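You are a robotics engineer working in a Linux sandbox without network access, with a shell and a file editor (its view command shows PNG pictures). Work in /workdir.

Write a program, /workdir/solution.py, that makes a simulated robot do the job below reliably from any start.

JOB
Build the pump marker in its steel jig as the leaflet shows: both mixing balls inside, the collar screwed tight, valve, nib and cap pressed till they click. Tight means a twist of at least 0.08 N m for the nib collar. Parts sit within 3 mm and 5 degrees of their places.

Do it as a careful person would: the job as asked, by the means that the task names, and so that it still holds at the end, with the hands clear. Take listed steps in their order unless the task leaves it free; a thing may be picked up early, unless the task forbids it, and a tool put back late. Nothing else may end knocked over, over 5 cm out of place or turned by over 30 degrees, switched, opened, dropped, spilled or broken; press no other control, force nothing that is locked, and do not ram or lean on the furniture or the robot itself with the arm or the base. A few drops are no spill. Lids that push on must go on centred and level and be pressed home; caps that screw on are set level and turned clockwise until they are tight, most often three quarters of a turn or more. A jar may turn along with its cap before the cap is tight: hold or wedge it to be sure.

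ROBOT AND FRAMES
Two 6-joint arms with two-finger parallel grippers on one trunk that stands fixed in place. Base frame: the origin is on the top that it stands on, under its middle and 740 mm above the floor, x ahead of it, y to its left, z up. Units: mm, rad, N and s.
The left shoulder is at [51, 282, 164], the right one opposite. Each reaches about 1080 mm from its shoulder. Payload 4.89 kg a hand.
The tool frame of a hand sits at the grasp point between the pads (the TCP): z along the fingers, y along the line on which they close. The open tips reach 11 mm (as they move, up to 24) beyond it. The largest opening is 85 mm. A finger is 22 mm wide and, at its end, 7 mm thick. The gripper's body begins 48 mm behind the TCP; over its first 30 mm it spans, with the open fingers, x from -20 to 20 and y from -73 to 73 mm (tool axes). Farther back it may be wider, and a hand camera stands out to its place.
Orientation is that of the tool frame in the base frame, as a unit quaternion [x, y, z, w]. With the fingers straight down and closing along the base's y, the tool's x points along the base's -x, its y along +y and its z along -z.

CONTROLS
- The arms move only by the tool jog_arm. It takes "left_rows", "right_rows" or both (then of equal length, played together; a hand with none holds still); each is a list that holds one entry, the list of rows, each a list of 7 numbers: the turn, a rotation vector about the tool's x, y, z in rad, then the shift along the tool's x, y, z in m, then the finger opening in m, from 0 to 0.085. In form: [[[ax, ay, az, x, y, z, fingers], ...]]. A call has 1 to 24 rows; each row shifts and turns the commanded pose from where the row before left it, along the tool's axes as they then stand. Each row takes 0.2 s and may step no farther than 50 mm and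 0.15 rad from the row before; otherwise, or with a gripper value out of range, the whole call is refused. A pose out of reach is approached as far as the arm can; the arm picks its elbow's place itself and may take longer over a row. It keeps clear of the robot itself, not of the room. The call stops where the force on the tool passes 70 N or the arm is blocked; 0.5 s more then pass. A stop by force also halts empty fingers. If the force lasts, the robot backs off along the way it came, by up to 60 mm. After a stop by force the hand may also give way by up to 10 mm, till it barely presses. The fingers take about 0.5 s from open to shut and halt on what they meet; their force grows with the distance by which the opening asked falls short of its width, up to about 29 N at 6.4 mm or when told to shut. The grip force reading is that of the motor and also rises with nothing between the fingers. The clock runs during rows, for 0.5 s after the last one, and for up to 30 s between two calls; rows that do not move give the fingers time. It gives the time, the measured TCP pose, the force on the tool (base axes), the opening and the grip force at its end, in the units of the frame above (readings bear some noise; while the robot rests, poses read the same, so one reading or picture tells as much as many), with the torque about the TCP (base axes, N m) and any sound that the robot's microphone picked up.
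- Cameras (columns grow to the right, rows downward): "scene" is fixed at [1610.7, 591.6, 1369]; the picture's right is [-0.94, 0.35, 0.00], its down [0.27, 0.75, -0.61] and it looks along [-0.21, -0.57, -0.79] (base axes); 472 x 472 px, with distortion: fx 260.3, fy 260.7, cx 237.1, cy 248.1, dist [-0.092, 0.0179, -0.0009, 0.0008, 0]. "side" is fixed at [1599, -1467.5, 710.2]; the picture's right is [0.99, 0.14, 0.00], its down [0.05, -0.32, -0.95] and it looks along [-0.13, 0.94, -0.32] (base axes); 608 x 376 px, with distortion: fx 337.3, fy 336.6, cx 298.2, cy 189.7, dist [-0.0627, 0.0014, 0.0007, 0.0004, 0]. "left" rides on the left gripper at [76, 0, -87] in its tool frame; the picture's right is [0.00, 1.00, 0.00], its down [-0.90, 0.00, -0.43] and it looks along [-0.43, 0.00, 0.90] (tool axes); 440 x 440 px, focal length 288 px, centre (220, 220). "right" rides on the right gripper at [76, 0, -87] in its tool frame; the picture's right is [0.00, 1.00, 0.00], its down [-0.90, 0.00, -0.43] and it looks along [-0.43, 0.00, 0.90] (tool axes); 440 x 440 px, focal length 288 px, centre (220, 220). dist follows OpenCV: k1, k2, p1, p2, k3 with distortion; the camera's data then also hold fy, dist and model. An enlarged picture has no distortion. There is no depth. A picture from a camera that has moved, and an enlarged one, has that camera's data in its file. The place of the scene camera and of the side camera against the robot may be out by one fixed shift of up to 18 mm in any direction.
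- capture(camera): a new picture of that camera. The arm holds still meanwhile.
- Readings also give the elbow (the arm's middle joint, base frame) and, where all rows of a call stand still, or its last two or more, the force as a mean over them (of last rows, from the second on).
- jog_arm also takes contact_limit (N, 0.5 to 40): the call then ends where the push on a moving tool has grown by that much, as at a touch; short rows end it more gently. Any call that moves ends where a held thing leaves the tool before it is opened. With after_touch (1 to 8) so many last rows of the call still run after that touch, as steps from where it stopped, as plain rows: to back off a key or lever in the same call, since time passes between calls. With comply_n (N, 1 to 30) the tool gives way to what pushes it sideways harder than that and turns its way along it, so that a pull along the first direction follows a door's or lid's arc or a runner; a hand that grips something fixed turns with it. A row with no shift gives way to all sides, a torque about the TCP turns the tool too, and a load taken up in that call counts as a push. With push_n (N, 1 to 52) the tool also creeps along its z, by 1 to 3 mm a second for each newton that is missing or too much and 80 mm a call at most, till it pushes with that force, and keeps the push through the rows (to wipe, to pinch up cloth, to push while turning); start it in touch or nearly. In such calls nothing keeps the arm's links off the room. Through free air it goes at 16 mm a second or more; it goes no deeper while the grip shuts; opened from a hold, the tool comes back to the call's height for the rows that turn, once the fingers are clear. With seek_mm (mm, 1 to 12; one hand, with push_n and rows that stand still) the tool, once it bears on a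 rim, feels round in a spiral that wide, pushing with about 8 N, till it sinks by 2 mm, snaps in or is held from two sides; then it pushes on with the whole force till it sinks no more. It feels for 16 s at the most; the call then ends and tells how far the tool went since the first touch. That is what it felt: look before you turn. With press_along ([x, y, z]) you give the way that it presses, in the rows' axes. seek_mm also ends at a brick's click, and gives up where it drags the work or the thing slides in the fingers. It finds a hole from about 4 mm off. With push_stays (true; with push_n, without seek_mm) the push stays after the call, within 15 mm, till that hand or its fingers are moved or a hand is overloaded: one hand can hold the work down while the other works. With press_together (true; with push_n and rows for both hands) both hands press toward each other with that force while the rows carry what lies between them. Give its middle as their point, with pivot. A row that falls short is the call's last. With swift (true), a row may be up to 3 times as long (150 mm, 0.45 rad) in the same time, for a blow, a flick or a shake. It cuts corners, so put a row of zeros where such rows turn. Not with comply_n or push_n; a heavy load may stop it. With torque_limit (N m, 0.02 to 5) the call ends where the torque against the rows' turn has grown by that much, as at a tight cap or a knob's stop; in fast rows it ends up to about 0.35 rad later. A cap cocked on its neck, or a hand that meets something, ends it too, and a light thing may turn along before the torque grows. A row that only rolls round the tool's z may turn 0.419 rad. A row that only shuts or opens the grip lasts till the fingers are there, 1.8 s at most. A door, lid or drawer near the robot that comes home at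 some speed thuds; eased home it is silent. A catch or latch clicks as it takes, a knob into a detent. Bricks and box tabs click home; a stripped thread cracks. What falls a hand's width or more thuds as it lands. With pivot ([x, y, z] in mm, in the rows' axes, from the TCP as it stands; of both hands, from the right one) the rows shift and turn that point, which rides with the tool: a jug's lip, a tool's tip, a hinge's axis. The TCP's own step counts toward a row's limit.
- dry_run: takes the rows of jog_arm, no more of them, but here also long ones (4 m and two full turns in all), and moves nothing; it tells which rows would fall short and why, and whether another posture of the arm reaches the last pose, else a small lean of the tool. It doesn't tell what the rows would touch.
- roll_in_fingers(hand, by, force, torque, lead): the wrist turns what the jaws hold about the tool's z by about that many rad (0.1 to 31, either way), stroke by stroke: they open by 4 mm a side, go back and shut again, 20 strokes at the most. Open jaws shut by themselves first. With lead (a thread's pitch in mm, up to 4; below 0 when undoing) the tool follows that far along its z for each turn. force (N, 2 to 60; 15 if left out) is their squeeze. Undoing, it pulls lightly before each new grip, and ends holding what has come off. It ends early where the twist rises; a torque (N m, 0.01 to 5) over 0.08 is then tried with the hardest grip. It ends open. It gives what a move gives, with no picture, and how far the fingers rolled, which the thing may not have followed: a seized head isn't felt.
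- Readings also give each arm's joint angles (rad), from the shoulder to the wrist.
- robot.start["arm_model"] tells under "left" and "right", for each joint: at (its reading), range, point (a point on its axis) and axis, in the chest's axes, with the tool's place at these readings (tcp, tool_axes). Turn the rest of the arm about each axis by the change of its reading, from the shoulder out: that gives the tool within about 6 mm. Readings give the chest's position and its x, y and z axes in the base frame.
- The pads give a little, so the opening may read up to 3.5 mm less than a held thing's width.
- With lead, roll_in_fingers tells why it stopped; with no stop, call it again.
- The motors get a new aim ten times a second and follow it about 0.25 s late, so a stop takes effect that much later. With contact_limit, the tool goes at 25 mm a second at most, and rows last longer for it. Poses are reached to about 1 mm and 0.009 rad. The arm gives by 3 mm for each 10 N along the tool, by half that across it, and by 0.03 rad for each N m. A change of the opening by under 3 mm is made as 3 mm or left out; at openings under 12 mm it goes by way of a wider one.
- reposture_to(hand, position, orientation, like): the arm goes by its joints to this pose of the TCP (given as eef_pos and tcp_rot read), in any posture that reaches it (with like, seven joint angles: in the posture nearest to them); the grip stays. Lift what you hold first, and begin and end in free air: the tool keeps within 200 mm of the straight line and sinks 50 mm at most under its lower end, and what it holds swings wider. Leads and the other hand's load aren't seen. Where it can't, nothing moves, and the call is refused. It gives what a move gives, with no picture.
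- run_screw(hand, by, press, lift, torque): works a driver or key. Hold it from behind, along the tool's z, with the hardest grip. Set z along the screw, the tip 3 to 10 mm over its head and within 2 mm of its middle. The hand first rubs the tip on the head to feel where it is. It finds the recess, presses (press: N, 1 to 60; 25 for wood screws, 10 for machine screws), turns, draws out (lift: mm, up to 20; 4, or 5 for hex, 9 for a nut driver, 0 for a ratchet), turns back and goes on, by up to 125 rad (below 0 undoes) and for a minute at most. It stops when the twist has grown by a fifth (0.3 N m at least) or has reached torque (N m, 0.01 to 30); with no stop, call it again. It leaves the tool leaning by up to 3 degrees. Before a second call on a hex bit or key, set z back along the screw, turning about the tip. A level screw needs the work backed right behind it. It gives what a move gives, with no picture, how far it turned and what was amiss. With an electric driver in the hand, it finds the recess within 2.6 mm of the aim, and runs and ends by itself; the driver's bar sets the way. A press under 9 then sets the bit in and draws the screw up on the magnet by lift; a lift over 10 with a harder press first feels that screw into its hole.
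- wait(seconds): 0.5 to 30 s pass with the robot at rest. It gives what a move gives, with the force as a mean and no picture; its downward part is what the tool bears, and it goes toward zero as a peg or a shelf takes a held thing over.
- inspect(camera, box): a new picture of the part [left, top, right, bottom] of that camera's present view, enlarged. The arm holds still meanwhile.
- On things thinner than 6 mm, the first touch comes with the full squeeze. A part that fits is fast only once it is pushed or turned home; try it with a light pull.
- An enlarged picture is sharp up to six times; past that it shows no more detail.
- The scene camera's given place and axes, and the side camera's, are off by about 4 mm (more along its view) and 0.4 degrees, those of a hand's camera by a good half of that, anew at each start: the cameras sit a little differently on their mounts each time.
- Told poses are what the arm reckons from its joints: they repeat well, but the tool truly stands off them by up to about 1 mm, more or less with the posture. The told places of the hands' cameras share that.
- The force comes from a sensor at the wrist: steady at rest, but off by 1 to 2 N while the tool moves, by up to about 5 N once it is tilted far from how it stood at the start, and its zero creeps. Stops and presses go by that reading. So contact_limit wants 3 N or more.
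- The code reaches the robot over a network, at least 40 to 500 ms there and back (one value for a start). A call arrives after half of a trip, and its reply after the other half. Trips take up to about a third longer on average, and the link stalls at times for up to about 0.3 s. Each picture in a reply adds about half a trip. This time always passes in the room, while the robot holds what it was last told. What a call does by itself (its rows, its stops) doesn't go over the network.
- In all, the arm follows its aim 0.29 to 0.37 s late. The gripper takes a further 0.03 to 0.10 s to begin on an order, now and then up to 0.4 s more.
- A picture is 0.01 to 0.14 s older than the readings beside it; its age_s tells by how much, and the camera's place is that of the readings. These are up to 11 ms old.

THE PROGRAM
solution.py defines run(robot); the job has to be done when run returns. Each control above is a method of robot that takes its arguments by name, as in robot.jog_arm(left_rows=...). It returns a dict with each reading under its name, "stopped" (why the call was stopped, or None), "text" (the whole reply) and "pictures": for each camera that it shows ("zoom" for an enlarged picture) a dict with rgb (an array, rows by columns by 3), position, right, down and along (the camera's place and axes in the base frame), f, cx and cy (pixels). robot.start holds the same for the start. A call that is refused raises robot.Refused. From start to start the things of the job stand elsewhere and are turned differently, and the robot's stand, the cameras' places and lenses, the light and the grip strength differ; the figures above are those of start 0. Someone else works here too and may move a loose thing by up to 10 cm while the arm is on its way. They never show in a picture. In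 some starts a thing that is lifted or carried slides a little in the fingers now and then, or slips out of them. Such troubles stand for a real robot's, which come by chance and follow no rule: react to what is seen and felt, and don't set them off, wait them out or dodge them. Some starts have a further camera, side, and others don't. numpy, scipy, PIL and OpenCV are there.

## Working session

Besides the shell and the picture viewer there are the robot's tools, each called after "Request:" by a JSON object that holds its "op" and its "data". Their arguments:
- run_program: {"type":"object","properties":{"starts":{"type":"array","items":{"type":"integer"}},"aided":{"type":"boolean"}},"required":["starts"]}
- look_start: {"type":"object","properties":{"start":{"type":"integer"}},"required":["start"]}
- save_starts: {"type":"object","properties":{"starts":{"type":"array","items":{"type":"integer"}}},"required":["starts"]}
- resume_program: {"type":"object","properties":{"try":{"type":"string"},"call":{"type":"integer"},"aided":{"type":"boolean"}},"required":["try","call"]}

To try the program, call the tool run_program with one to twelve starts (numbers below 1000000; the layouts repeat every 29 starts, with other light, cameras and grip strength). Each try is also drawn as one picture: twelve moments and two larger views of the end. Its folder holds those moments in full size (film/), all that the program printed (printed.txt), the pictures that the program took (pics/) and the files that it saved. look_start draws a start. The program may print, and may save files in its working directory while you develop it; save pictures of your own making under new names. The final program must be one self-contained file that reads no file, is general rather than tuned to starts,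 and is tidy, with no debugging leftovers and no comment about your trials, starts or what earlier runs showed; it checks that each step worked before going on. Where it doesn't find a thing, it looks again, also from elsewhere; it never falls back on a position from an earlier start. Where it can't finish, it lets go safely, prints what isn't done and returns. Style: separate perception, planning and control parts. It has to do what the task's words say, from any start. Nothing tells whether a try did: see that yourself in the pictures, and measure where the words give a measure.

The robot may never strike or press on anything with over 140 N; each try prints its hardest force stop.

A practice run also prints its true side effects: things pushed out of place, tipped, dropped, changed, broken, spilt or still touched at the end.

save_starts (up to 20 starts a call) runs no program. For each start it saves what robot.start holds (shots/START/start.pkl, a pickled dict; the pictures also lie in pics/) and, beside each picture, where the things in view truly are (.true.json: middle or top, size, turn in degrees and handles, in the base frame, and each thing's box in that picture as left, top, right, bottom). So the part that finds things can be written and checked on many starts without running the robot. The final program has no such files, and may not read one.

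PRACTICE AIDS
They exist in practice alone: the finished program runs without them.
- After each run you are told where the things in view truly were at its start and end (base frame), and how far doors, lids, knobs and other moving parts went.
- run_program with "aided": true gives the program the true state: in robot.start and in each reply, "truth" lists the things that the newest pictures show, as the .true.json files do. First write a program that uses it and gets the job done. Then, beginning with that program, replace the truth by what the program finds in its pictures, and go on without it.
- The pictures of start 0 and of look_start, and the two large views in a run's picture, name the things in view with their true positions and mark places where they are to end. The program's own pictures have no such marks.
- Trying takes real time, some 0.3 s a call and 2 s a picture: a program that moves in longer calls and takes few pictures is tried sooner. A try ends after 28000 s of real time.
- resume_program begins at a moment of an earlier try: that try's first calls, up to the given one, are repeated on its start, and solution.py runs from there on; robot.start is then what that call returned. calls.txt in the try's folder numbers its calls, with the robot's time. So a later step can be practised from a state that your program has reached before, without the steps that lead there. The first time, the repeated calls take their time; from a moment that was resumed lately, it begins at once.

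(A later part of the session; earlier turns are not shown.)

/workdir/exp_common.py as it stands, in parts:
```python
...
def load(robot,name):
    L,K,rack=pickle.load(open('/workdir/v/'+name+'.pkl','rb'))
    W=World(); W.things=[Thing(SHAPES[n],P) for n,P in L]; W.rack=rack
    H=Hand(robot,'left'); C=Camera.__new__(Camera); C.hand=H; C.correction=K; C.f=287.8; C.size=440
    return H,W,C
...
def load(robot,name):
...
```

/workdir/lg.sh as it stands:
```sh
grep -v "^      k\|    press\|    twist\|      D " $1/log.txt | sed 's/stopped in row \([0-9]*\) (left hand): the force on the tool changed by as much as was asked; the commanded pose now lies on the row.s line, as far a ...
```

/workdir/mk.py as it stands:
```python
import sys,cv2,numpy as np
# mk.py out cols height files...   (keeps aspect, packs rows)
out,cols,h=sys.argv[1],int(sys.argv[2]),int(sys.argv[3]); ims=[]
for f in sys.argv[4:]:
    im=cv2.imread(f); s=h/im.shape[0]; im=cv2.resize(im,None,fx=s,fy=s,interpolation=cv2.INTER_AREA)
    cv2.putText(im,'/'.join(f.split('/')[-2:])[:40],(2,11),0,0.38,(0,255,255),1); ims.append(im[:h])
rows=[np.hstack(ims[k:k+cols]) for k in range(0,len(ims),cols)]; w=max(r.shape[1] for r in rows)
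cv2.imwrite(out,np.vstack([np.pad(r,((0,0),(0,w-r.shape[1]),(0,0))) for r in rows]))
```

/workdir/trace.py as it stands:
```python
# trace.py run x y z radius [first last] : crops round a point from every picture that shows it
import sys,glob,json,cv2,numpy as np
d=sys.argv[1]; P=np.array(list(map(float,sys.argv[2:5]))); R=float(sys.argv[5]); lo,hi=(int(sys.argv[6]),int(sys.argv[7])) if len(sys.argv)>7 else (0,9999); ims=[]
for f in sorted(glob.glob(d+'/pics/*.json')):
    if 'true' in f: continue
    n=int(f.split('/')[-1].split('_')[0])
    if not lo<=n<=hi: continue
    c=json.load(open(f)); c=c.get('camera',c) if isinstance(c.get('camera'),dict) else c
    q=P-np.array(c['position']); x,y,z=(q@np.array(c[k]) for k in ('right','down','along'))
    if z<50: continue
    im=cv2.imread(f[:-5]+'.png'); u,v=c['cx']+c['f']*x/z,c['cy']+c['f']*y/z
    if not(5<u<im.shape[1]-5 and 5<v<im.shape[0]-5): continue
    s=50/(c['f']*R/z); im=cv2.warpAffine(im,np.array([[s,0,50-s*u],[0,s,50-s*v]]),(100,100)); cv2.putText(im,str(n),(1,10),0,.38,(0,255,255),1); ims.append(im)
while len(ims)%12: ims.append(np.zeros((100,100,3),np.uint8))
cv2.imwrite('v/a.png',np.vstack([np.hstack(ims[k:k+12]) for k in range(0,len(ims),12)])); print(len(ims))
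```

```bash
cd /workdir && bash lg.sh runs/038_start24 230 | grep -v "others\|     fit" | awk '/STEP nib/{f=1} f' | head -70; echo; bash lg.sh runs/038_start25 230 | grep -v "     fit" | awk '/STEP valve/{f=1} f' | head -60
```

```text
STEP nib pressed in 456.8 631
 close nib 3 [527.97, 265.21, 8.33] -> [527.66, 265.39, 8.27] [-0.02, -1.0, 0.0] 0.79 0.32
  take nib [530.66, 265.38, 25.67] [-0.0, -0.0, -1.0] [-1.0, 0.02, 0.0] 32.0 50.0
   track [0.08, -0.01, 0.0] 0.93 0.79
   track [-0.13, -0.19, 0.0] 0.93 0.79
   track [0.16, 0.02, 0.0] 0.89 0.79
   width 26.8 32.0
TROUBLE the fingers missed the nib [('jig', [443.0, 1.0, 15.0], 0), ('barrel', [443.0, 1.0, 56.0], 0), ('ball', [438.0, 1.0, 22.0], 87), ('collar', [443.0, 1.0, 114.0], 0), ('nib', [529.0, 266.0, 8.0], 90), ('cap', [404.0, 289.0, 
 survey 9 [('board', [441.0, 235.0, 0.0], 0.88), ('leaflet', [292.0, 36.0, 0.0], 0.94), ('jig', [443.0, 1.0, 15.0], 0.0), ('barrel', [443.0, 1.0, 56.0], 0.56), ('valve', [443.0, 1.0, 104.0], 0.61), ('collar', [443.0, 1.0, 114.0], 
 close nib 3 [529.63, 266.16, 8.04] -> [529.14, 266.17, 8.01] [-0.02, -1.0, -0.0] 0.84 0.3
  take nib [535.24, 266.04, 27.7] [-0.3, 0.01, -0.96] [-0.96, 0.02, 0.3] 32.0 50.0
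   track [-0.3, -0.09, 0.0] 0.94 0.84
   track [0.34, 0.1, 0.0] 0.93 0.84
   track [0.04, -0.1, 0.0] 0.88 0.84
   width 26.8 32.0
TROUBLE the fingers missed the nib [('jig', [443.0, 1.0, 15.0], 0), ('barrel', [443.0, 1.0, 56.0], 0), ('valve', [443.0, 1.0, 104.0], 0), ('collar', [443.0, 1.0, 114.0], 0), ('nib', [529.0, 267.0, 8.0], 90), ('cap', [404.0, 289.0,
 survey 9 [('board', [441.0, 235.0, 0.0], 0.88), ('leaflet', [292.0, 38.0, 0.0], 0.94), ('jig', [443.0, 1.0, 15.0], 0.0), ('barrel', [443.0, 1.0, 56.0], 0.56), ('valve', [443.0, 1.0, 104.0], 0.61), ('collar', [443.0, 1.0, 114.0], 
 close nib 3 [529.56, 266.7, 8.27] -> [529.15, 266.69, 8.07] [-0.02, -1.0, -0.0] 0.82 0.27
  take nib [529.66, 266.66, 26.61] [0.3, -0.0, -0.96] [-0.96, 0.02, -0.3] 32.0 50.0
   track [-0.07, 0.19, 0.0] 0.92 0.82
   track [0.06, -0.27, 0.0] 0.9 0.82
   track [-0.18, 0.01, 0.0] 0.89 0.82
   width 26.8 32.0
TROUBLE the fingers missed the nib [('jig', [443.0, 1.0, 15.0], 0), ('barrel', [443.0, 1.0, 56.0], 0), ('valve', [443.0, 1.0, 104.0], 0), ('collar', [443.0, 1.0, 114.0], 0), ('nib', [529.0, 266.0, 8.0], 90), ('cap', [404.0, 289.0,
 survey 9 [('board', [441.0, 235.0, 0.0], 0.87), ('leaflet', [292.0, 38.0, 0.0], 0.94), ('jig', [443.0, 1.0, 15.0], 0.0), ('barrel', [443.0, 1.0, 56.0], 0.56), ('valve', [443.0, 1.0, 104.0], 0.61), ('collar', [443.0, 1.0, 114.0], 
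 close nib 3 [529.58, 266.47, 8.24] -> [529.2, 266.67, 7.9] [-0.02, -1.0, -0.0] 0.77 0.28
  take nib [532.2, 266.61, 25.62] [0.0, 0.0, -1.0] [-1.0, 0.02, 0.0] 32.0 50.0
   track [0.02, -0.1, 0.0] 0.92 0.77
   track [-0.28, 0.19, 0.0] 0.93 0.77
   track [0.18, -0.12, 0.0] 0.9 0.77
   width 26.8 32.0
TROUBLE the fingers missed the nib [('jig', [443.0, 1.0, 15.0], 0), ('barrel', [443.0, 1.0, 56.0], 0), ('valve', [443.0, 1.0, 104.0], 0), ('collar', [443.0, 1.0, 114.0], 0), ('nib', [529.0, 268.0, 8.0], 90), ('cap', [404.0, 289.0,
 survey 9 [('board', [441.0, 235.0, 0.0], 0.88), ('leaflet', [292.0, 38.0, 0.0], 0.94), ('jig', [443.0, 1.0, 15.0], 0.0), ('barrel', [443.0, 1.0, 56.0], 0.56), ('valve', [443.0, 1.0, 104.0], 0.61), ('collar', [443.0, 1.0, 114.0], 
 close nib 3 [529.61, 267.87, 8.29] -> [528.98, 268.0, 7.93] [-0.01, -1.0, -0.0] 0.79 0.27
  take nib [535.08, 267.91, 27.71] [-0.3, 0.0, -0.96] [-0.96, 0.01, 0.3] 32.0 50.0
   track [0.25, 0.18, 0.0] 0.94 0.79
   track [-0.17, -0.3, 0.0] 0.93 0.79
   track [-0.25, 0.07, 0.0] 0.89 0.79
   width 26.8 32.0
TROUBLE the fingers missed the nib [('jig', [443.0, 1.0, 15.0], 0), ('barrel', [443.0, 1.0, 56.0], 0), ('valve', [443.0, 1.0, 104.0], 0), ('collar', [443.0, 1.0, 114.0], 0), ('nib', [529.0, 268.0, 8.0], 90), ('cap', [404.0, 289.0,
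 survey 9 [('board', [441.0, 235.0, 0.0], 0.88), ('leaflet', [292.0, 38.0, 0.0], 0.94), ('jig', [443.0, 1.0, 15.0], 0.0), ('barrel', [443.0, 1.0, 56.0], 0.56), ('valve', [443.0, 1.0, 104.0], 0.61), ('collar', [443.0, 1.0, 114.0], 
 close nib 3 [529.3, 267.93, 8.03] -> [529.11, 267.85, 7.86] [-0.01, -1.0, 0.0] 0.75 0.28
  take nib [529.63, 267.85, 26.61] [0.3, -0.0, -0.96] [-0.96, 0.01, -0.3] 32.0 50.0
   track [0.01, 0.04, 0.0] 0.91 0.75
   track [-0.2, 0.08, 0.0] 0.9 0.75
   track [0.14, -0.08, 0.0] 0.89 0.75
   width 26.8 32.0
TROUBLE the fingers missed the nib [('jig', [443.0, 1.0, 15.0], 0), ('barrel', [443.0, 1.0, 56.0], 0), ('valve', [443.0, 1.0, 104.0], 0), ('collar', [443.0, 1.0, 114.0], 0), ('nib', [528.0, 268.0, 8.0], 90), ('cap', [404.0, 289.0,
 survey 9 [('board', [441.0, 235.0, 0.0], 0.88), ('leaflet', [292.0, 38.0, 0.0], 0.93), ('jig', [443.0, 1.0, 15.0], 0.0), ('barrel', [443.0, 1.0, 56.0], 0.56), ('valve', [443.0, 1.0, 104.0], 0.61), ('collar', [443.0, 1.0, 114.0], 
 close nib 3 [529.11, 267.83, 8.4] -> [528.9, 267.98, 8.03] [-0.01, -1.0, 0.0] 0.85 0.29
  take nib [531.9, 267.96, 25.62] [-0.0, -0.0, -1.0] [-1.0, 0.01, 0.0] 32.0 50.0
   track [-0.0, -0.09, 0.0] 0.93 0.85
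   track [0.1, 0.22, 0.0] 0.93 0.85
   track [-0.39, -0.12, 0.0] 0.93 0.85
   width 26.8 32.0
TROUBLE the fingers missed the nib [('jig', [443.0, 1.0, 15.0], 0), ('barrel', [443.0, 1.0, 56.0], 0), ('valve', [443.0, 1.0, 104.0], 0), ('collar', [443.0, 1.0, 114.0], 0), ('nib', [528.0, 269.0, 8.0], 90), ('cap', [404.0, 289.0,
 survey 9 [('board', [441.0, 235.0, 0.0], 0.87), ('leaflet', [291.0, 30.0, 0.0], 0.94), ('jig', [443.0, 1.0, 15.0], 0.0), ('barrel', [443.0, 1.0, 56.0], 0.56), ('valve', [443.0, 1.0, 104.0], 0.61), ('collar', [443.0, 1.0, 114.0], 
 close nib 3 [529.03, 268.57, 8.15] -> [528.72, 268.7, 8.12] [-0.01, -1.0, -0.0] 0.74 0.26
  take nib [534.82, 268.66, 27.7] [-0.3, 0.0, -0.96] [-0.96, 0.01, 0.3] 32.0 50.0
   track [0.0, -0.15, 0.0] 0.93 0.74
   track [0.17, -0.04, 0.0] 0.93 0.74
   track [-0.35, 0.27, 0.0] 0.89 0.74
   width 26.8 32.0
TROUBLE the fingers missed the nib [('jig', [443.0, 1.0, 15.0], 0), ('barrel', [443.0, 1.0, 56.0], 0), ('valve', [443.0, 1.0, 104.0], 0), ('collar', [443.0, 1.0, 114.0], 0), ('nib', [528.0, 269.0, 8.0], 90), ('cap', [404.0, 289.0,
 survey 9 [('board', [441.0, 235.0, 0.0], 0.88), ('leaflet', [292.0, 38.0, 0.0], 0.94), ('jig', [443.0, 1.0, 15.0], 0.0), ('barrel', [443.0, 1.0, 56.0], 0.56), ('valve', [443.0, 1.0, 104.0], 0.61), ('collar', [443.0, 1.0, 114.0], 
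 close nib 3 [528.8, 268.84, 8.59] -> [528.55, 269.13, 7.61] [-0.01, -1.0, 0.0] 0.76 0.25
  take nib [529.06, 269.13, 26.6] [0.3, -0.0, -0.96] [-0.96, 0.01, -0.3] 32.0 50.0
   track [-0.22, -0.17, 0.0] 0.93 0.76
   track [0.23, 0.22, 0.0] 0.89 0.76
   track [-0.33, -0.01, 0.0] 0.89 0.76

STEP valve pressed in 265.6 293
 close valve 3 [594.63, 84.78, 19.2] -> [594.32, 85.14, 19.24] [-0.0, 0.0, 1.0] 0.67 0.23
  take valve [594.28, 85.26, 48.03] [0.0, -0.0, -1.0] [-0.97, 0.26, -0.0] 14.9 32.9
   track [-0.01, 0.05, 0.0] 0.69 0.67
   track [-0.35, 0.13, 0.0] 0.65 0.67
   track [0.05, 0.06, 0.0] 0.65 0.67
  watch [0.09, -0.02, -0.11] 0.07 0.53
      others [(150, [-1.0, 0.0, 17.0], 1), (150, [-1.0, -0.0, 17.0], 1), (150, [-1.0, 0.0, 17.0], 1), (150, [-1.0, -0.0, 17.0], 1)]
   line [-1.0, 0.11] 141.98 [-0.27, -0.29] [([483.0, -115.0, 153.0], 0, 'est', [482.8, -115.6, 153.2])]
      others [(158, [-1.0, -0.0, 17.0], 2), (154, [-1.0, -0.0, 17.0], 2), (154, [-1.0, -0.0, 17.0], 0), (153, [-1.0, -0.0, 17.0], 0)]
   line [-0.72, -0.49] 111.24 [-0.0, 0.3] [([483.0, -115.0, 122.0], 0, 'est', [483.1, -116.0, 122.4])]
    ! touch [] [484.4, -115.2, 145.3] [-0.3, -0.1, 0.1] 14.8
   down True [0.48, -0.23, 101.82] [-0.3, -0.1, 0.1] [([484.0, -116.0, 113.0], 1, 'est', [484.3, -115.8, 113.0])]
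   pushed 101.82 [-0.4, -0.1, 0.6]
      others [(259, [-1.0, -0.0, 2.0], 2), (257, [-1.0, -0.0, 2.0], 1), (254, [-1.0, -0.0, 2.0], 2), (253, [-1.0, -0.0, 2.0], 2)]
  top valve [-0.16, 0.05, 103.74] [-1.94, -0.5] 0.59 [([483.0, -115.0, 115.0], 2, 'est', [483.3, -116.2, 114.9])]
TROUBLE the valve does not sit straight on the stack [('jig', [484.0, -115.0, 15.0], 0), ('barrel', [484.0, -115.0, 56.0], 0), ('ball', [479.0, -115.0, 16.0], 43), ('ball', [489.0, -115.0, 22.0], 79), ('valve', [483.0, -115.0, 115
  watch [0.05, 0.09, -0.34] 0.09 0.52
      others [(266, [-0.0, 0.0, 3.0], 2), (260, [-1.0, 0.0, 3.0], 3), (259, [-1.0, 0.0, 3.0], 1), (256, [-1.0, 0.0, 3.0], 2)]
  top valve [-0.16, 0.04, 103.61] [-1.94, -0.46] 0.59 [([483.0, -115.0, 115.0], 2, 'est', [483.3, -116.2, 114.8])]
 close valve 3 [483.33, -116.21, 114.81] -> [483.32, -116.46, 115.04] [-0.04, -0.01, 1.0] 0.68 0.38
  take valve [482.31, -116.72, 143.8] [0.04, 0.01, -1.0] [-0.7, 0.72, -0.02] 14.9 32.9
   track [-0.04, 0.13, 0.0] 0.73 0.68
   track [-0.08, 0.23, 0.0] 0.68 0.68
   track [0.07, -0.06, 0.0] 0.67 0.68
  watch [0.0, -0.09, -0.29] 0.06 0.51
      others [(143, [-1.0, 0.0, 13.0], 2), (141, [-1.0, 0.0, 13.0], 1), (141, [-1.0, 0.0, 13.0], 2), (140, [-1.0, 0.0, 13.0], 1)]
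   line [-0.48, -0.29] 144.21 [-0.29, -0.21] [([484.0, -116.0, 156.0], 2, 'est', [483.3, -116.3, 155.4])]
      others [(128, [-1.0, 0.0, 13.0], 2), (128, [-1.0, 0.0, 13.0], 0), (127, [-1.0, 0.0, 13.0], 1), (127, [-1.0, 0.0, 13.0], 3)]
   line [-0.6, -0.25] 111.34 [-0.25, -0.06] [([484.0, -116.0, 122.0], 2, 'est', [483.2, -116.3, 122.5])]
    ! touch [] [484.1, -116.1, 142.1] [-0.4, 0.1, -0.1] 14.8
   down True [0.37, -0.19, 102.23] [-0.4, 0.1, -0.1] [([484.0, -116.0, 113.0], 2, 'est', [484.2, -116.3, 113.4])]
   pushed 102.13 [-0.7, 0.2, 0.3]
      others [(266, [-0.0, 0.0, 2.0], 2), (264, [-0.0, -0.0, 2.0], 2), (260, [-0.0, 0.0, 2.0], 1), (258, [-0.0, 0.0, 2.0], 1)]
  top valve [-0.1, 0.08, 103.51] [-0.9, -0.84] 0.59 [([484.0, -115.0, 115.0], 1, 'est', [483.6, -116.1, 114.7])]
TROUBLE the valve does not sit straight on the stack [('jig', [484.0, -115.0, 15.0], 0), ('barrel', [484.0, -115.0, 56.0], 0), ('ball', [479.0, -115.0, 16.0], 45), ('ball', [489.0, -115.0, 22.0], 80), ('valve', [484.0, -115.0, 115
  watch [0.01, -0.04, -0.07] 0.06 0.51
      others [(264, [-0.0, 0.0, 3.0], 2), (257, [-0.0, -0.0, 3.0], 2), (257, [-0.0, 0.0, 3.0], 1), (256, [-0.0, -0.0, 3.0], 1)]
  top valve [-0.1, 0.04, 103.56] [-0.89, -0.86] 0.59 [([484.0, -115.0, 115.0], 1, 'est', [483.7, -116.1, 114.8])]
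 close valve 3 [483.7, -116.13, 114.76] -> [483.69, -116.35, 114.98] [-0.02, -0.02, 1.0] 0.69 0.39
  take valve [483.25, -116.84, 143.76] [0.02, 0.02, -1.0] [-0.7, 0.72, 0.0] 14.9 32.9
   track [0.04, 0.13, 0.0] 0.73 0.69
   track [-0.32, 0.2, 0.0] 0.68 0.69
   track [-0.17, 0.06, 0.0] 0.69 0.69
  watch [0.05, -0.03, -0.08] 0.02 0.51
      others [(154, [-0.0, 0.0, 14.0], 0), (154, [-0.0, 0.0, 14.0], 0), (153, [-0.0, -0.0, 14.0], 2), (153, [-0.0, 0.0, 14.0], 1)]
   line [-0.4, 0.07] 145.33 [-0.09, -0.29] [([484.0, -116.0, 157.0], 2, 'est', [483.4, -115.6, 156.5])]
      others [(151, [-0.0, 0.0, 13.0], 2), (148, [-0.0, 0.0, 13.0], 2), (148, [-1.0, 0.0, 13.0], 3), (147, [-0.0, 0.0, 13.0], 1)]
   line [-0.31, -0.03] 111.59 [-0.02, -0.04] [([484.0, -116.0, 123.0], 2, 'est', [483.5, -116.1, 122.8])]
    ! touch [] [484.2, -116.0, 142.6] [-0.4, -0.1, -0.2] 14.8
   down True [0.45, 0.23, 102.12] [-0.4, -0.1, -0.2] [([484.0, -116.0, 113.0], 1, 'est', [484.3, -115.8, 113.3])]
   pushed 101.92 [-0.4, 0.1, 0.1]
      others [(263, [0.0, -0.0, 2.0], 0), (263, [0.0, -0.0, 2.0], 1), (262, [0.0, -0.0, 2.0], 1), (257, [0.0, -0.0, 2.0], 1)]
  top valve [-0.03, 0.1, 103.49] [0.06, -0.22] 0.59 [([484.0, -115.0, 115.0], 0, 'est', [484.0, -116.0, 114.7])]
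TROUBLE the valve does not sit straight on the stack [('jig', [484.0, -115.0, 15.0], 0), ('barrel', [484.0, -115.0, 56.0], 0), ('ball', [479.0, -115.0, 16.0], 46), ('ball', [489.0, -115.0, 22.0], 80), ('valve', [484.0, -115.0, 115
  watch [0.16, 0.03, -0.14] 0.07 0.52
      others [(269, [-0.0, -0.0, 3.0], 1), (268, [-0.0, -0.0, 3.0], 1), (265, [-0.0, -0.0, 3.0], 1), (264, [-0.0, -0.0, 3.0], 0)]
  top valve [-0.02, 0.09, 103.56] [0.04, -0.16] 0.59 [([484.0, -115.0, 115.0], 0, 'est', [484.1, -116.4, 114.8])]
 close valve 3 [484.14, -116.36, 114.76] -> [484.18, -116.56, 115.16] [0.0, -0.0, 1.0] 0.66 0.36
  take valve [484.22, -116.58, 143.95] [-0.0, 0.0, -1.0] [-0.69, 0.72, 0.0] 14.9 32.9
```

```bash
cd /workdir && bash lg.sh runs/038_start28 260 | grep -v "others\|     fit" | head -70; ls runs/038_start23 | head -20; ls runs/038_start23/film
```

```text
 survey 9 [('board', [443.0, 185.0, 0.0], 0.81), ('leaflet', [291.0, -5.0, 0.0], 0.89), ('jig', [387.0, -81.0, 15.0], 0.0), ('barrel', [326.0, 79.0, 34.0], 0.47), ('cap', [403.0, 251.0, 32.0], 0.62), ('valve', [458.0, 104.0, 19.0], 0.5), ('collar', [404.0, 202
 calib 6 [-0.57, -1.74, -2.83] [0.2, -0.27, -0.8] [383.88, -81.5, 15.0] 0.61
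 survey 9 [('board', [440.0, 185.0, 0.0], 0.81), ('leaflet', [293.0, -4.0, 0.0], 0.9), ('jig', [384.0, -81.0, 15.0], 0.0), ('barrel', [323.0, 78.0, 34.0], 0.46), ('cap', [400.0, 250.0, 32.0], 0.61), ('valve', [455.0, 103.0, 19.0], 0.48), ('collar', [401.0, 202
STEP barrel in the jig 48.5 100
 close barrel 3 [322.82, 77.72, 34.49] -> [322.57, 77.74, 33.66] [-0.9, -0.04, 0.42] 0.6 0.6
  take barrel [323.82, 75.82, 41.73] [-0.17, 0.24, -0.95] [-0.98, 0.02, 0.18] 28.3 46.3
   track [0.21, -0.27, 0.0] 0.62 0.6
   track [-0.07, -0.04, 0.0] 0.61 0.6
   track [-0.1, 0.17, 0.0] 0.58 0.6
  watch [1.65, 1.18, 0.02] 0.08 0.6
   line [-0.35, 0.91] 69.51 [-0.2, -0.24] [([384.0, -81.0, 120.0], 0, 'est', [383.4, -81.1, 119.0])]
   line [0.27, 0.72] 35.95 [-0.2, -0.19] [([384.0, -82.0, 86.0], 0, 'est', [384.0, -81.2, 85.4])]
    ! touch [] [380.9, -89.0, 57.8] [-1.1, 0.4, 3.4] 26.7
   down True [-0.34, 0.17, 5.92] [-1.1, 0.4, 3.4] [([384.0, -82.0, 56.0], 0, 'est', [383.5, -81.6, 55.4])]
TROUBLE there is no free way for the arm [('jig', [384.0, -82.0, 15.0], 0), ('barrel', [384.0, -82.0, 56.0], 0), ('ball', [506.0, 285.0, 14.0], 1), ('valve', [455.0, 103.0, 19.0], 0), ('collar', [401.0, 201.0, 23.0], 100), ('nib', [455.0, 142.0, 16.0], 90), ('
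  watch [0.0, 0.0, 0.0] 0.0 0.0
 survey 9 [('board', [440.0, 185.0, 0.0], 0.8), ('leaflet', [297.0, -4.0, 0.0], 0.93), ('jig', [384.0, -82.0, 15.0], 0.0), ('cap', [400.0, 250.0, 32.0], 0.57), ('valve', [455.0, 103.0, 19.0], 0.49), ('collar', [401.0, 202.0, 23.0], 0.52), ('nib', [454.0, 142.0
  watch [0.07, 0.3, 0.67] 0.11 0.44
  top barrel [0.22, 0.5, 5.88] [-0.04, -0.25] 0.54 [([384.0, -82.0, 56.0], 0, 'est', [384.2, -81.2, 55.4])]
STEP first ball in the barrel 178.3 227
 close ball 3 [505.59, 283.83, 14.0] -> [506.12, 285.02, 13.84] [-0.0, 0.0, 1.0] 0.63 0.63
  take ball [506.12, 285.02, 34.93] [0.0, -0.0, -1.0] [-1.0, -0.0, -0.0] 12.0 30.0
   track [-0.23, 0.04, 0.0] 0.62 0.63
   track [0.31, 0.11, 0.0] 0.67 0.63
   track [-0.02, -0.17, 0.0] 0.64 0.63
  watch [0.14, -0.08, -0.15] 0.04 0.49
   line [-0.97, 1.18] 145.18 [-0.35, -0.0] [([383.0, -81.0, 151.0], 1, 'est', [383.5, -80.5, 151.2])]
   line [0.41, 0.7] 111.44 [-0.37, -0.09] [([385.0, -81.0, 118.0], 1, 'est', [384.7, -80.9, 117.4])]
   down False [-0.41, 0.39, 102.78] [-0.1, 0.1, 0.1] [([384.0, -81.0, 109.0], 1, 'est', [383.9, -81.2, 108.8])]
    ! None ['heard: thud'] [384.1, -82.2, 129.9] [0.0, 0.0, 0.2] 30.4
   glints [1.8600000143051147] [0.71]
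  ball heard: thud 1
STEP second ball in the barrel 232.7 277
 survey 9 [('board', [440.0, 185.0, 0.0], 0.8), ('leaflet', [297.0, -4.0, 0.0], 0.93), ('jig', [384.0, -82.0, 15.0], 0.0), ('barrel', [384.0, -82.0, 56.0], 0.54), ('cap', [400.0, 250.0, 32.0], 0.62), ('valve', [455.0, 103.0, 19.0], 0.53), ('collar', [401.0, 20
 survey 15 [('board', [440.0, 185.0, 0.0], 0.82), ('leaflet', [297.0, -4.0, 0.0], 0.93), ('jig', [384.0, -82.0, 15.0], 0.0), ('barrel', [384.0, -82.0, 56.0], 0.54), ('cap', [400.0, 249.0, 32.0], 0.59), ('valve', [455.0, 103.0, 19.0], 0.53), ('collar', [401.0, 
    lag 85.61 0.0 [0.3, -0.3, -0.3]
 close ball 3 [190.87, 228.42, 6.0] -> [192.3, 232.37, 6.82] [0.0, -0.0, 1.0] 0.43 0.43
  take ball [199.2, 244.31, 24.0] [-0.43, -0.75, -0.5] [-0.25, -0.43, 0.87] 12.0 24.0
   track [-0.76, 0.0, 0.0] 0.59 0.43
    lag 40.43 0.01 [0.2, -0.3, 1.0]
   track [0.47, 0.29, 0.0] 0.6 0.43
    lag 65.01 0.01 [0.0, -0.5, 1.1]
   track [-0.08, 0.02, 0.0] 0.61 0.43
   width 0.0 12.0
    lag 158.2 0.01 [-0.3, -1.2, 0.2]
TROUBLE the fingers missed the ball [('jig', [384.0, -82.0, 15.0], 0), ('barrel', [384.0, -82.0, 56.0], 0), ('ball', [191.0, 232.0, 6.0], 177), ('valve', [455.0, 103.0, 19.0], 0), ('collar', [401.0, 201.0, 23.0], 100), ('nib', [455.0, 142.0, 16.0], 90), ('cap'
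    lag 158.2 0.0 [-0.1, -1.0, 0.4]
    ! stopped in row 1 (left hand): the arm was blocked (arm near the robot's body); the commanded pose is now the measured one [] [227.0, 293.1, 61.4] [0.0, -0.9, 0.2] 85.1
TROUBLE the arm stopped: stopped in row 1 (left hand): the arm was blocked (arm near the robot's body); the commanded pose is now the measured one [('jig', [384.0, -82.0, 15.0], 0), ('barrel', [384.0, -82.0, 56.0], 0), ('ball', [191.0, 232.0, 6.0], 177), ('val
    ! stopped in row 1 (left hand): the arm was blocked (arm near the robot's body); the commanded pose is now the measured one [] [227.1, 293.2, 61.3] [0.0, -1.1, 0.0] 85.1
    ! stopped in row 1 (left hand): the arm was blocked (arm near the robot's body); the commanded pose is now the measured one [] [227.1, 293.2, 61.3] [-0.1, -0.8, 0.2] 85.1
TROUBLE the arm stopped: stopped in row 1 (left hand): the arm was blocked (arm near the robot's body); the commanded pose is now the measured one [('jig', [384.0, -82.0, 15.0], 0), ('barrel', [384.0, -82.0, 56.0], 0), ('ball', [191.0, 232.0, 6.0], 177), ('val
    ! stopped in row 1 (left hand): the arm was blocked (arm near the robot's body); the commanded pose is now the measured one [] [227.1, 293.2, 61.3] [-0.2, -0.7, 0.3] 85.1
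    ! stopped in row 1 (left hand): the arm was blocked (arm near the robot's body); the commanded pose is now the measured one [] [227.1, 293.2, 61.3] [-0.1, -0.8, 0.4] 85.1
TROUBLE the arm stopped: stopped in row 1 (left hand): the arm was blocked (arm near the robot's body); the commanded pose is now the measured one [('jig', [384.0, -82.0, 15.0], 0), ('barrel', [384.0, -82.0, 56.0], 0), ('ball', [191.0, 232.0, 6.0], 177), ('val
    ! stopped in row 1 (left hand): the arm was blocked (arm near the robot's body); the commanded pose is now the measured one [] [227.1, 293.2, 61.3] [0.0, -0.9, 0.3] 85.1
    ! stopped in row 1 (left hand): the arm was blocked (arm near the robot's body); the commanded pose is now the measured one [] [227.1, 293.2, 61.3] [0.1, -0.5, 0.3] 85.1
TROUBLE the arm stopped: stopped in row 1 (left hand): the arm was blocked (arm near the robot's body); the commanded pose is now the measured one [('jig', [384.0, -82.0, 15.0], 0), ('barrel', [384.0, -82.0, 56.0], 0), ('ball', [191.0, 232.0, 6.0], 177), ('val
    ! stopped in row 1 (left hand): the arm was blocked (arm near the robot's body); the commanded pose is now the measured one [] [227.1, 293.2, 61.3] [-0.3, -1.0, 0.4] 85.1
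    ! stopped in row 1 (left hand): the arm was blocked (arm near the robot's body); the commanded pose is now the measured one [] [227.1, 293.2, 61.3] [-0.1, -0.8, 0.4] 85.1
TROUBLE the arm stopped: stopped in row 1 (left hand): the arm was blocked (arm near the robot's body); the commanded pose is now the measured one [('jig', [384.0, -82.0, 15.0], 0), ('barrel', [384.0, -82.0, 56.0], 0), ('ball', [191.0, 232.0, 6.0], 177), ('val
    ! stopped in row 1 (left hand): the arm was blocked (arm near the robot's body); the commanded pose is now the measured one [] [227.1, 293.2, 61.3] [-0.4, -1.2, 0.1] 85.1
    ! stopped in row 1 (left hand): the arm was blocked (arm near the robot's body); the commanded pose is now the measured one [] [227.1, 293.2, 61.3] [-0.1, -0.6, -0.2] 85.1
TROUBLE the arm stopped: stopped in row 1 (left hand): the arm was blocked (arm near the robot's body); the commanded pose is now the measured one [('jig', [384.0, -82.0, 15.0], 0), ('barrel', [384.0, -82.0, 56.0], 0), ('ball', [191.0, 232.0, 6.0], 177), ('val
    ! stopped in row 1 (left hand): the arm was blocked (arm near the robot's body); the commanded pose is now the measured one [] [227.1, 293.2, 61.3] [-0.4, -1.0, 0.1] 85.1
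    ! stopped in row 1 (left hand): the arm was blocked (arm near the robot's body); the commanded pose is now the measured one [] [227.1, 293.2, 61.3] [-0.5, -0.6, 0.1] 85.1
TROUBLE the arm stopped: stopped in row 1 (left hand): the arm was blocked (arm near the robot's body); the commanded pose is now the measured one [('jig', [384.0, -82.0, 15.0], 0), ('barrel', [384.0, -82.0, 56.0], 0), ('ball', [191.0, 232.0, 6.0], 177), ('val
    ! stopped in row 1 (left hand): the arm was blocked (arm near the robot's body); the commanded pose is now the measured one [] [227.1, 293.2, 61.3] [-0.6, -1.0, 0.2] 85.1
    ! stopped in row 1 (left hand): the arm was blocked (arm near the robot's body); the commanded pose is now the measured one [] [227.1, 293.2, 61.3] [-0.1, -0.8, 0.2] 85.1
TROUBLE the arm stopped: stopped in row 1 (left hand): the arm was blocked (arm near the robot's body); the commanded pose is now the measured one [('jig', [384.0, -82.0, 15.0], 0), ('barrel', [384.0, -82.0, 56.0], 0), ('ball', [191.0, 232.0, 6.0], 177), ('val
calls.txt
film
film.png
k001.pkl
k001_close_barrel.jpg
k002.pkl
k002_track_barrel.jpg
k003.pkl
k003_track_barrel.jpg
k004.pkl
k004_track_barrel.jpg
k005.pkl
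k005_measure_barrel.jpg
k006.pkl
k006_measure_barrel.jpg
k007.pkl
k007_measure_barrel.jpg
k008.pkl
k008_close_ball.jpg
k009.pkl
00_0s.png
01_35s.png
02_68s.png
03_110s.png
04_143s.png
05_182s.png
06_228s.png
07_291s.png
08_365s.png
09_550s.png
10_682s.png
11_817s.png
```

```bash
cd /workdir && ls runs/038_start23/pics | head -12; ls runs/038_start23/pics | grep -c true; head -5 runs/038_start23/calls.txt; python3 mk.py v/a.png 3 420 runs/038_start23/film/0[0-5]*.png; bash lg.sh runs/038_start23 330 | grep -v "others\|     fit\|track" | head -50
```

```text
000_left.json
000_left.png
000_right.json
000_right.png
000_scene.json
000_scene.png
000_side.json
000_side.png
005_zoom.json
005_zoom.png
006_zoom.json
006_zoom.png
0
1 2.9 s jog_arm
2 4.4 s jog_arm
3 6.1 s jog_arm
4 6.3 s inspect
5 6.8 s inspect
 survey 9 [('board', [441.0, 185.0, 0.0], 0.87), ('leaflet', [306.0, 12.0, 0.0], 0.93), ('jig', [396.0, -18.0, 15.0], 0.0), ('barrel', [444.0, 253.0, 58.0], 0.36), ('cap', [368.0, 261.0, 25.0], 0.65), ('valve', [356.0, 143.0, 11.0], 0.58), ('collar', [461.0, 183.0, 23.0], 0.47), ('nib', [484.0, 296.0, 13.0], 0.75), ('ball', [601
 calib 6 [-0.01, 0.32, -0.43] [4.84, 0.18, 0.41] [394.45, -18.57, 15.0] 0.54
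 survey 9 [('board', [439.0, 185.0, 0.0], 0.85), ('leaflet', [309.0, 7.0, 0.0], 0.93), ('jig', [394.0, -19.0, 15.0], 0.0), ('barrel', [442.0, 253.0, 58.0], 0.38), ('cap', [366.0, 261.0, 25.0], 0.64), ('valve', [354.0, 143.0, 11.0], 0.57), ('collar', [459.0, 183.0, 23.0], 0.46), ('nib', [482.0, 296.0, 13.0], 0.73), ('ball', [599.
STEP barrel in the jig 50.5 102
 close barrel 3 [442.4, 252.59, 57.52] -> [442.49, 252.28, 57.27] [-0.0, -0.0, 1.0] 0.68 0.68
  take barrel [442.48, 252.28, 93.57] [0.0, 0.0, -1.0] [-0.98, 0.2, -0.0] 28.3 46.3
  watch [-0.26, 1.83, -4.71] 0.34 0.54
   line [-0.0, 1.66] 69.83 [0.35, -0.39] [([395.0, -18.0, 119.0], 1, 'est', [394.7, -17.2, 119.3])]
   line [-0.03, 0.84] 35.93 [-0.1, 0.1] [([395.0, -18.0, 85.0], 0, 'est', [394.5, -17.8, 85.4])]
    ! touch [] [394.6, -18.3, 90.9] [0.1, -0.4, 0.3] 28.1
   down True [0.11, 0.32, 6.25] [0.1, -0.4, 0.3] [([395.0, -19.0, 56.0], 0, 'est', [394.7, -18.4, 55.7])]
  top barrel [-0.22, 0.35, 6.12] [-0.03, -0.06] 0.55 [([395.0, -19.0, 56.0], 0, 'est', [394.3, -18.1, 55.6])]
STEP first ball in the barrel 116.5 172
 close ball 3 [599.41, 173.34, 6.0] -> [600.14, 175.52, 5.92] [0.0, 0.0, 1.0] 0.61 0.61
  take ball [600.14, 175.52, 27.0] [-0.0, -0.0, -1.0] [-0.97, 0.26, 0.0] 12.0 30.0
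  watch [-0.12, -0.18, 0.51] 0.09 0.41
   line [-0.56, 0.51] 144.67 [0.09, -0.13] [([394.0, -18.0, 151.0], 97, 'est', [393.4, -17.7, 150.7])]
   line [-0.94, 0.47] 110.37 [0.06, -0.19] [([394.0, -18.0, 116.0], 97, 'est', [393.4, -17.9, 116.4])]
   line [-0.89, 0.4] 110.42 [0.06, -0.22] [([394.0, -18.0, 117.0], 97, 'est', [393.4, -17.9, 116.4])]
   line [-0.89, 0.39] 110.42 [0.05, -0.27] [([394.0, -18.0, 117.0], 97, 'est', [393.4, -17.9, 116.4])]
   line [-0.01, 0.32] 111.17 [0.07, 0.2] [([395.0, -18.0, 117.0], 97, 'est', [394.0, -18.1, 117.2])]
   down False [-0.54, -0.14, 103.89] [0.2, 0.1, 0.0] [([394.0, -18.0, 110.0], 97, 'est', [393.5, -18.6, 109.9])]
   glints [1.7200000286102295] [0.93]
  ball  1
   glints [1.6799999475479126] [0.83]
STEP second ball in the barrel 185.3 235
 close ball 2 [514.71, 369.52, 6.0] -> [514.6, 370.71, 5.63] [0.0, -0.0, 1.0] 0.55 0.55
  take ball [514.6, 370.71, 27.0] [-0.0, 0.0, -1.0] [-0.97, -0.26, 0.0] 12.0 30.0
  watch [-0.01, 0.12, 0.55] 0.02 0.4
   line [-1.18, -0.71] 144.0 [-0.18, -0.05] [([394.0, -18.0, 16.0], 96, 'est', [393.1, -19.4, 150.0])]
   line [-0.67, 0.04] 111.25 [-0.15, -0.18] [([394.0, -19.0, 117.0], 92, 'est', [393.6, -18.2, 117.2]), ([394.0, -18.0, 16.0], 96, 'est', [393.6, -18.2, 117.2])]
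   down False [-0.29, -0.29, 102.7] [0.0, -0.2, 0.0] [([394.0, -19.0, 109.0], 92, 'est', [394.0, -18.6, 108.7]), ([394.0, -18.0, 16.0], 96, 'est', [394.0, -18.6, 108.7])]
   glints [1.6299999952316284, 1.7799999713897705] [3.93, 5.12]
  ball  2
   glints [1.7200000286102295, 1.850000023841858] [3.99, 5.08]
STEP valve pressed in 239.1 288
 close valve 3 [354.16, 142.88, 11.2] -> [354.48, 142.59, 10.94] [0.0, 0.0, 1.0] 0.65 0.22
  take valve [354.51, 142.64, 40.01] [-0.0, -0.0, -1.0] [-0.87, 0.5, 0.0] 14.9 32.9
  watch [0.11, -0.01, 0.05] 0.08 0.4
   line [0.26, 0.07] 145.14 [0.06, -0.25] [([395.0, -19.0, 156.0], 0, 'est', [394.5, -18.3, 156.3])]
   line [-0.78, 0.42] 110.84 [0.06, 0.43] [([394.0, -18.0, 122.0], 0, 'est', [393.4, -17.6, 122.0])]
    ! touch [] [394.7, -18.6, 141.6] [0.0, 0.0, 0.0] 14.9
   down True [0.47, -0.27, 101.67] [0.0, 0.0, 0.0] [([395.0, -19.0, 113.0], 0, 'est', [394.7, -18.4, 112.9])]
   pushed 101.57 [0.4, -0.3, 0.0]
  top valve [-0.13, 0.1, 101.94] [-0.12, 0.28] 0.63 [([395.0, -19.0, 113.0], 1, 'est', [394.0, -18.2, 113.1])]
    ! touch [] [394.2, -18.1, 147.6] [-0.4, -0.1, 0.1] 0.0
    ! None ['heard: snap'] [394.0, -18.3, 139.4] [-0.2, -0.5, 12.2] 0.0
  pressed 93.34 92.8 heard: snap 15.3
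STEP collar screwed tight 321.8 394
 close collar 3 [459.3, 182.67, 23.04] -> [457.36, 182.69, 23.46] [-0.03, -0.99, -0.16] 0.58 0.38
```

View /workdir/v/a.png

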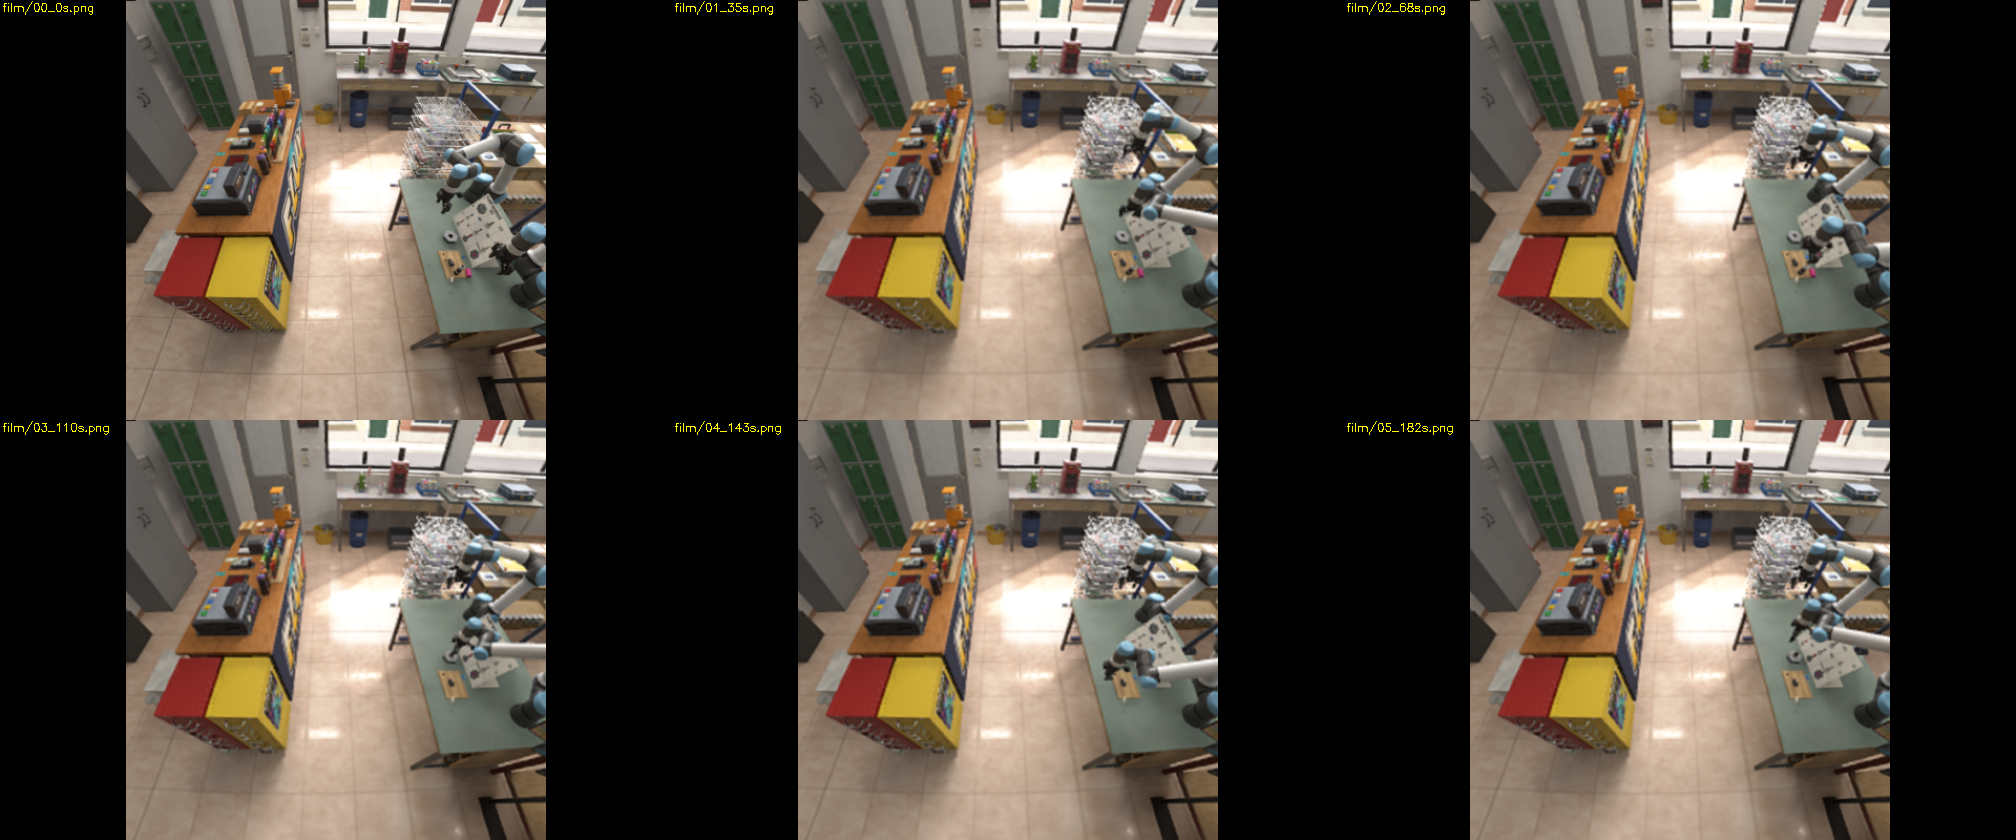

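```bash
cd /workdir && ls shots | tr '\n' ' '; ls shots/23 shots/23/pics; python3 - <<'E'
import json,glob
for f in sorted(glob.glob('shots/23/pics/*.true.json')):
    d=json.load(open(f)); d=d if isinstance(d,list) else d.get('things',d)
    for t in d:
        if 'cap' in t['name'] or 'board' in t['name']: print(f,{k:v for k,v in t.items() if k!='box'})
E
ls runs/*start139; grep -n "cap" runs/038_start23/log.txt | head -5 | cut -c1-600; sed -n 1,400p runs/038_start23/calls.txt | awk '{printf "%s:%s ",$1,$2} NR%20==0{print ""}' | head -10
```

```text
0 1 10 11 12 13 14 15 16 17 18 19 2 20 21 22 23 24 25 26 27 28 29 3 30 31 32 33 34 35 36 37 38 39 4 40 41 42 43 44 45 46 47 48 49 5 50 51 52 53 54 55 56 57 58 59 6 60 61 62 63 64 65 66 67 68 7 8 9 shots/23:
pics
start.pkl

shots/23/pics:
000_left.json
000_left.png
000_left.true.json
000_right.json
000_right.png
000_right.true.json
000_scene.json
000_scene.png
000_scene.true.json
000_side.json
000_side.png
000_side.true.json
shots/23/pics/000_left.true.json {'name': 'pump marker cap', 'centre': [367.0, 260.0, 24.0], 'size': [31.0, 31.0, 48.0], 'yaw': 172.0, 'tilt': 90, 'foot_top_z': [8.0, 39.0]}
shots/23/pics/000_left.true.json {'name': 'marker parts board', 'centre': [440.0, 185.0, 8.0], 'size': [200.0, 150.0, 15.0], 'yaw': 90.0, 'tilt': 0, 'foot_top_z': [0.0, 15.0]}
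shots/23/pics/000_right.true.json {'name': 'pump marker cap', 'centre': [367.0, 260.0, 24.0], 'size': [31.0, 31.0, 48.0], 'yaw': 172.0, 'tilt': 90, 'foot_top_z': [8.0, 39.0]}
shots/23/pics/000_right.true.json {'name': 'marker parts board', 'centre': [440.0, 185.0, 8.0], 'size': [200.0, 150.0, 15.0], 'yaw': 90.0, 'tilt': 0, 'foot_top_z': [0.0, 15.0]}
shots/23/pics/000_scene.true.json {'name': 'pump marker cap', 'centre': [367.0, 260.0, 24.0], 'size': [31.0, 31.0, 48.0], 'yaw': 172.0, 'tilt': 90, 'foot_top_z': [8.0, 39.0]}
shots/23/pics/000_scene.true.json {'name': 'marker parts board', 'centre': [440.0, 185.0, 8.0], 'size': [200.0, 150.0, 15.0], 'yaw': 90.0, 'tilt': 0, 'foot_top_z': [0.0, 15.0]}
shots/23/pics/000_side.true.json {'name': 'pump marker cap', 'centre': [367.0, 260.0, 24.0], 'size': [31.0, 31.0, 48.0], 'yaw': 172.0, 'tilt': 90, 'foot_top_z': [8.0, 39.0]}
shots/23/pics/000_side.true.json {'name': 'marker parts board', 'centre': [440.0, 185.0, 8.0], 'size': [200.0, 150.0, 15.0], 'yaw': 90.0, 'tilt': 0, 'foot_top_z': [0.0, 15.0]}
calls.txt
data.pkl
film
film.png
pics
printed.txt
solution.py
1: survey 9 [('board', [441.0, 185.0, 0.0], 0.87), ('leaflet', [306.0, 12.0, 0.0], 0.93), ('jig', [396.0, -18.0, 15.0], 0.0), ('barrel', [444.0, 253.0, 58.0], 0.36), ('cap', [368.0, 261.0, 25.0], 0.65), ('valve', [356.0, 143.0, 11.0], 0.58), ('collar', [461.0, 183.0, 23.0], 0.47), ('nib', [484.0, 296.0, 13.0], 0.75), ('ball', [601.0, 173.0, 6.0], 0.54), ('ball', [517.0, 370.0, 6.0], 0.54)]
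3: survey 9 [('board', [439.0, 185.0, 0.0], 0.85), ('leaflet', [309.0, 7.0, 0.0], 0.93), ('jig', [394.0, -19.0, 15.0], 0.0), ('barrel', [442.0, 253.0, 58.0], 0.38), ('cap', [366.0, 261.0, 25.0], 0.64), ('valve', [354.0, 143.0, 11.0], 0.57), ('collar', [459.0, 183.0, 23.0], 0.46), ('nib', [482.0, 296.0, 13.0], 0.73), ('ball', [599.0, 173.0, 6.0], 0.54), ('ball', [515.0, 370.0, 6.0], 0.54)]
247:STEP cap pressed on 585.3 774
248: close cap 3 [366.29, 261.07, 25.1] -> [369.71, 261.91, 20.37] [-0.04, -0.98, -0.2] 0.08 0.0
253:TROUBLE the cap is not to be seen [('jig', [395.0, -19.0, 15.0], 0), ('barrel', [395.0, -19.0, 56.0], 0), ('ball', [390.0, -18.0, 16.0], 79), ('collar', [395.0, -19.0, 114.0], 0), ('nib', [395.0, -19.0, 137.0], 0), ('cap', [-155.0, 298.0, 16.0], 90)]
1:2.9 2:4.4 3:6.1 4:6.3 5:6.8 6:8.8 7:9.1 8:9.5 9:12.2 10:12.5 11:12.9 12:15.0 13:15.3 14:15.7 15:21.7 16:23.5 17:23.8 18:35.0 19:35.5 20:37.3 
21:37.6 22:41.7 23:42.0 24:43.7 25:44.0 26:47.6 27:47.9 28:50.5 29:50.8 30:59.4 31:62.7 32:63.0 33:67.7 34:68.0 35:72.2 36:72.5 37:77.6 38:81.5 39:81.8 40:85.7 
41:86.0 42:88.1 43:88.4 44:91.0 45:92.7 46:92.9 47:96.7 48:97.0 49:97.4 50:101.5 51:101.7 52:102.2 53:105.5 54:110.5 55:112.1 56:113.8 57:114.9 58:116.5 59:116.8 60:117.3 
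61:119.8 62:124.7 63:125.0 64:129.9 65:130.2 66:134.2 67:134.5 68:139.4 69:143.2 70:143.5 71:147.2 72:147.4 73:149.5 74:149.8 75:152.6 76:154.2 77:154.6 78:159.5 79:159.8 80:160.2 
81:162.9 82:163.2 83:163.7 84:165.3 85:165.6 86:166.1 87:167.7 88:168.0 89:168.4 90:170.1 91:170.3 92:170.8 93:172.6 94:174.1 95:175.9 96:177.5 97:179.4 98:182.2 99:182.5 100:184.2 
101:185.3 102:185.6 103:191.7 104:194.2 105:194.4 106:198.5 107:198.9 108:204.4 109:205.9 110:206.2 111:210.1 112:210.4 113:212.7 114:213.0 115:214.9 116:216.6 117:216.9 118:220.8 119:221.1 120:221.5 
121:224.3 122:224.6 123:225.0 124:227.0 125:228.4 126:230.1 127:231.8 128:233.7 129:236.0 130:236.3 131:238.0 132:239.1 133:239.4 134:244.9 135:245.2 136:250.7 137:251.0 138:254.8 139:255.2 140:262.0 
141:265.6 142:265.9 143:269.8 144:270.0 145:272.3 146:272.6 147:274.5 148:276.2 149:276.5 150:280.3 151:280.6 152:281.1 153:284.9 154:285.2 155:285.7 156:288.5 157:290.8 158:291.9 159:293.2 160:294.9 
161:296.6 162:299.0 163:300.6 164:300.9 165:301.4 166:304.1 167:306.5 168:308.6 169:309.7 170:310.8 171:311.9 172:313.0 173:314.1 174:315.3 175:316.4 176:317.4 177:318.6 178:319.7 179:321.8 180:323.9 
181:327.9 182:328.2 183:332.3 184:332.8 185:337.9 186:338.2 187:346.3 188:347.9 189:348.1 190:351.8 191:352.1 192:354.4 193:354.6 194:356.7 195:358.4 196:358.7 197:364.9 198:365.2 199:365.6 200:369.7 
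```

```bash
cd /workdir && python3 trace.py runs/038_start23 366 261 23 45 0 200
```

```text
12
```

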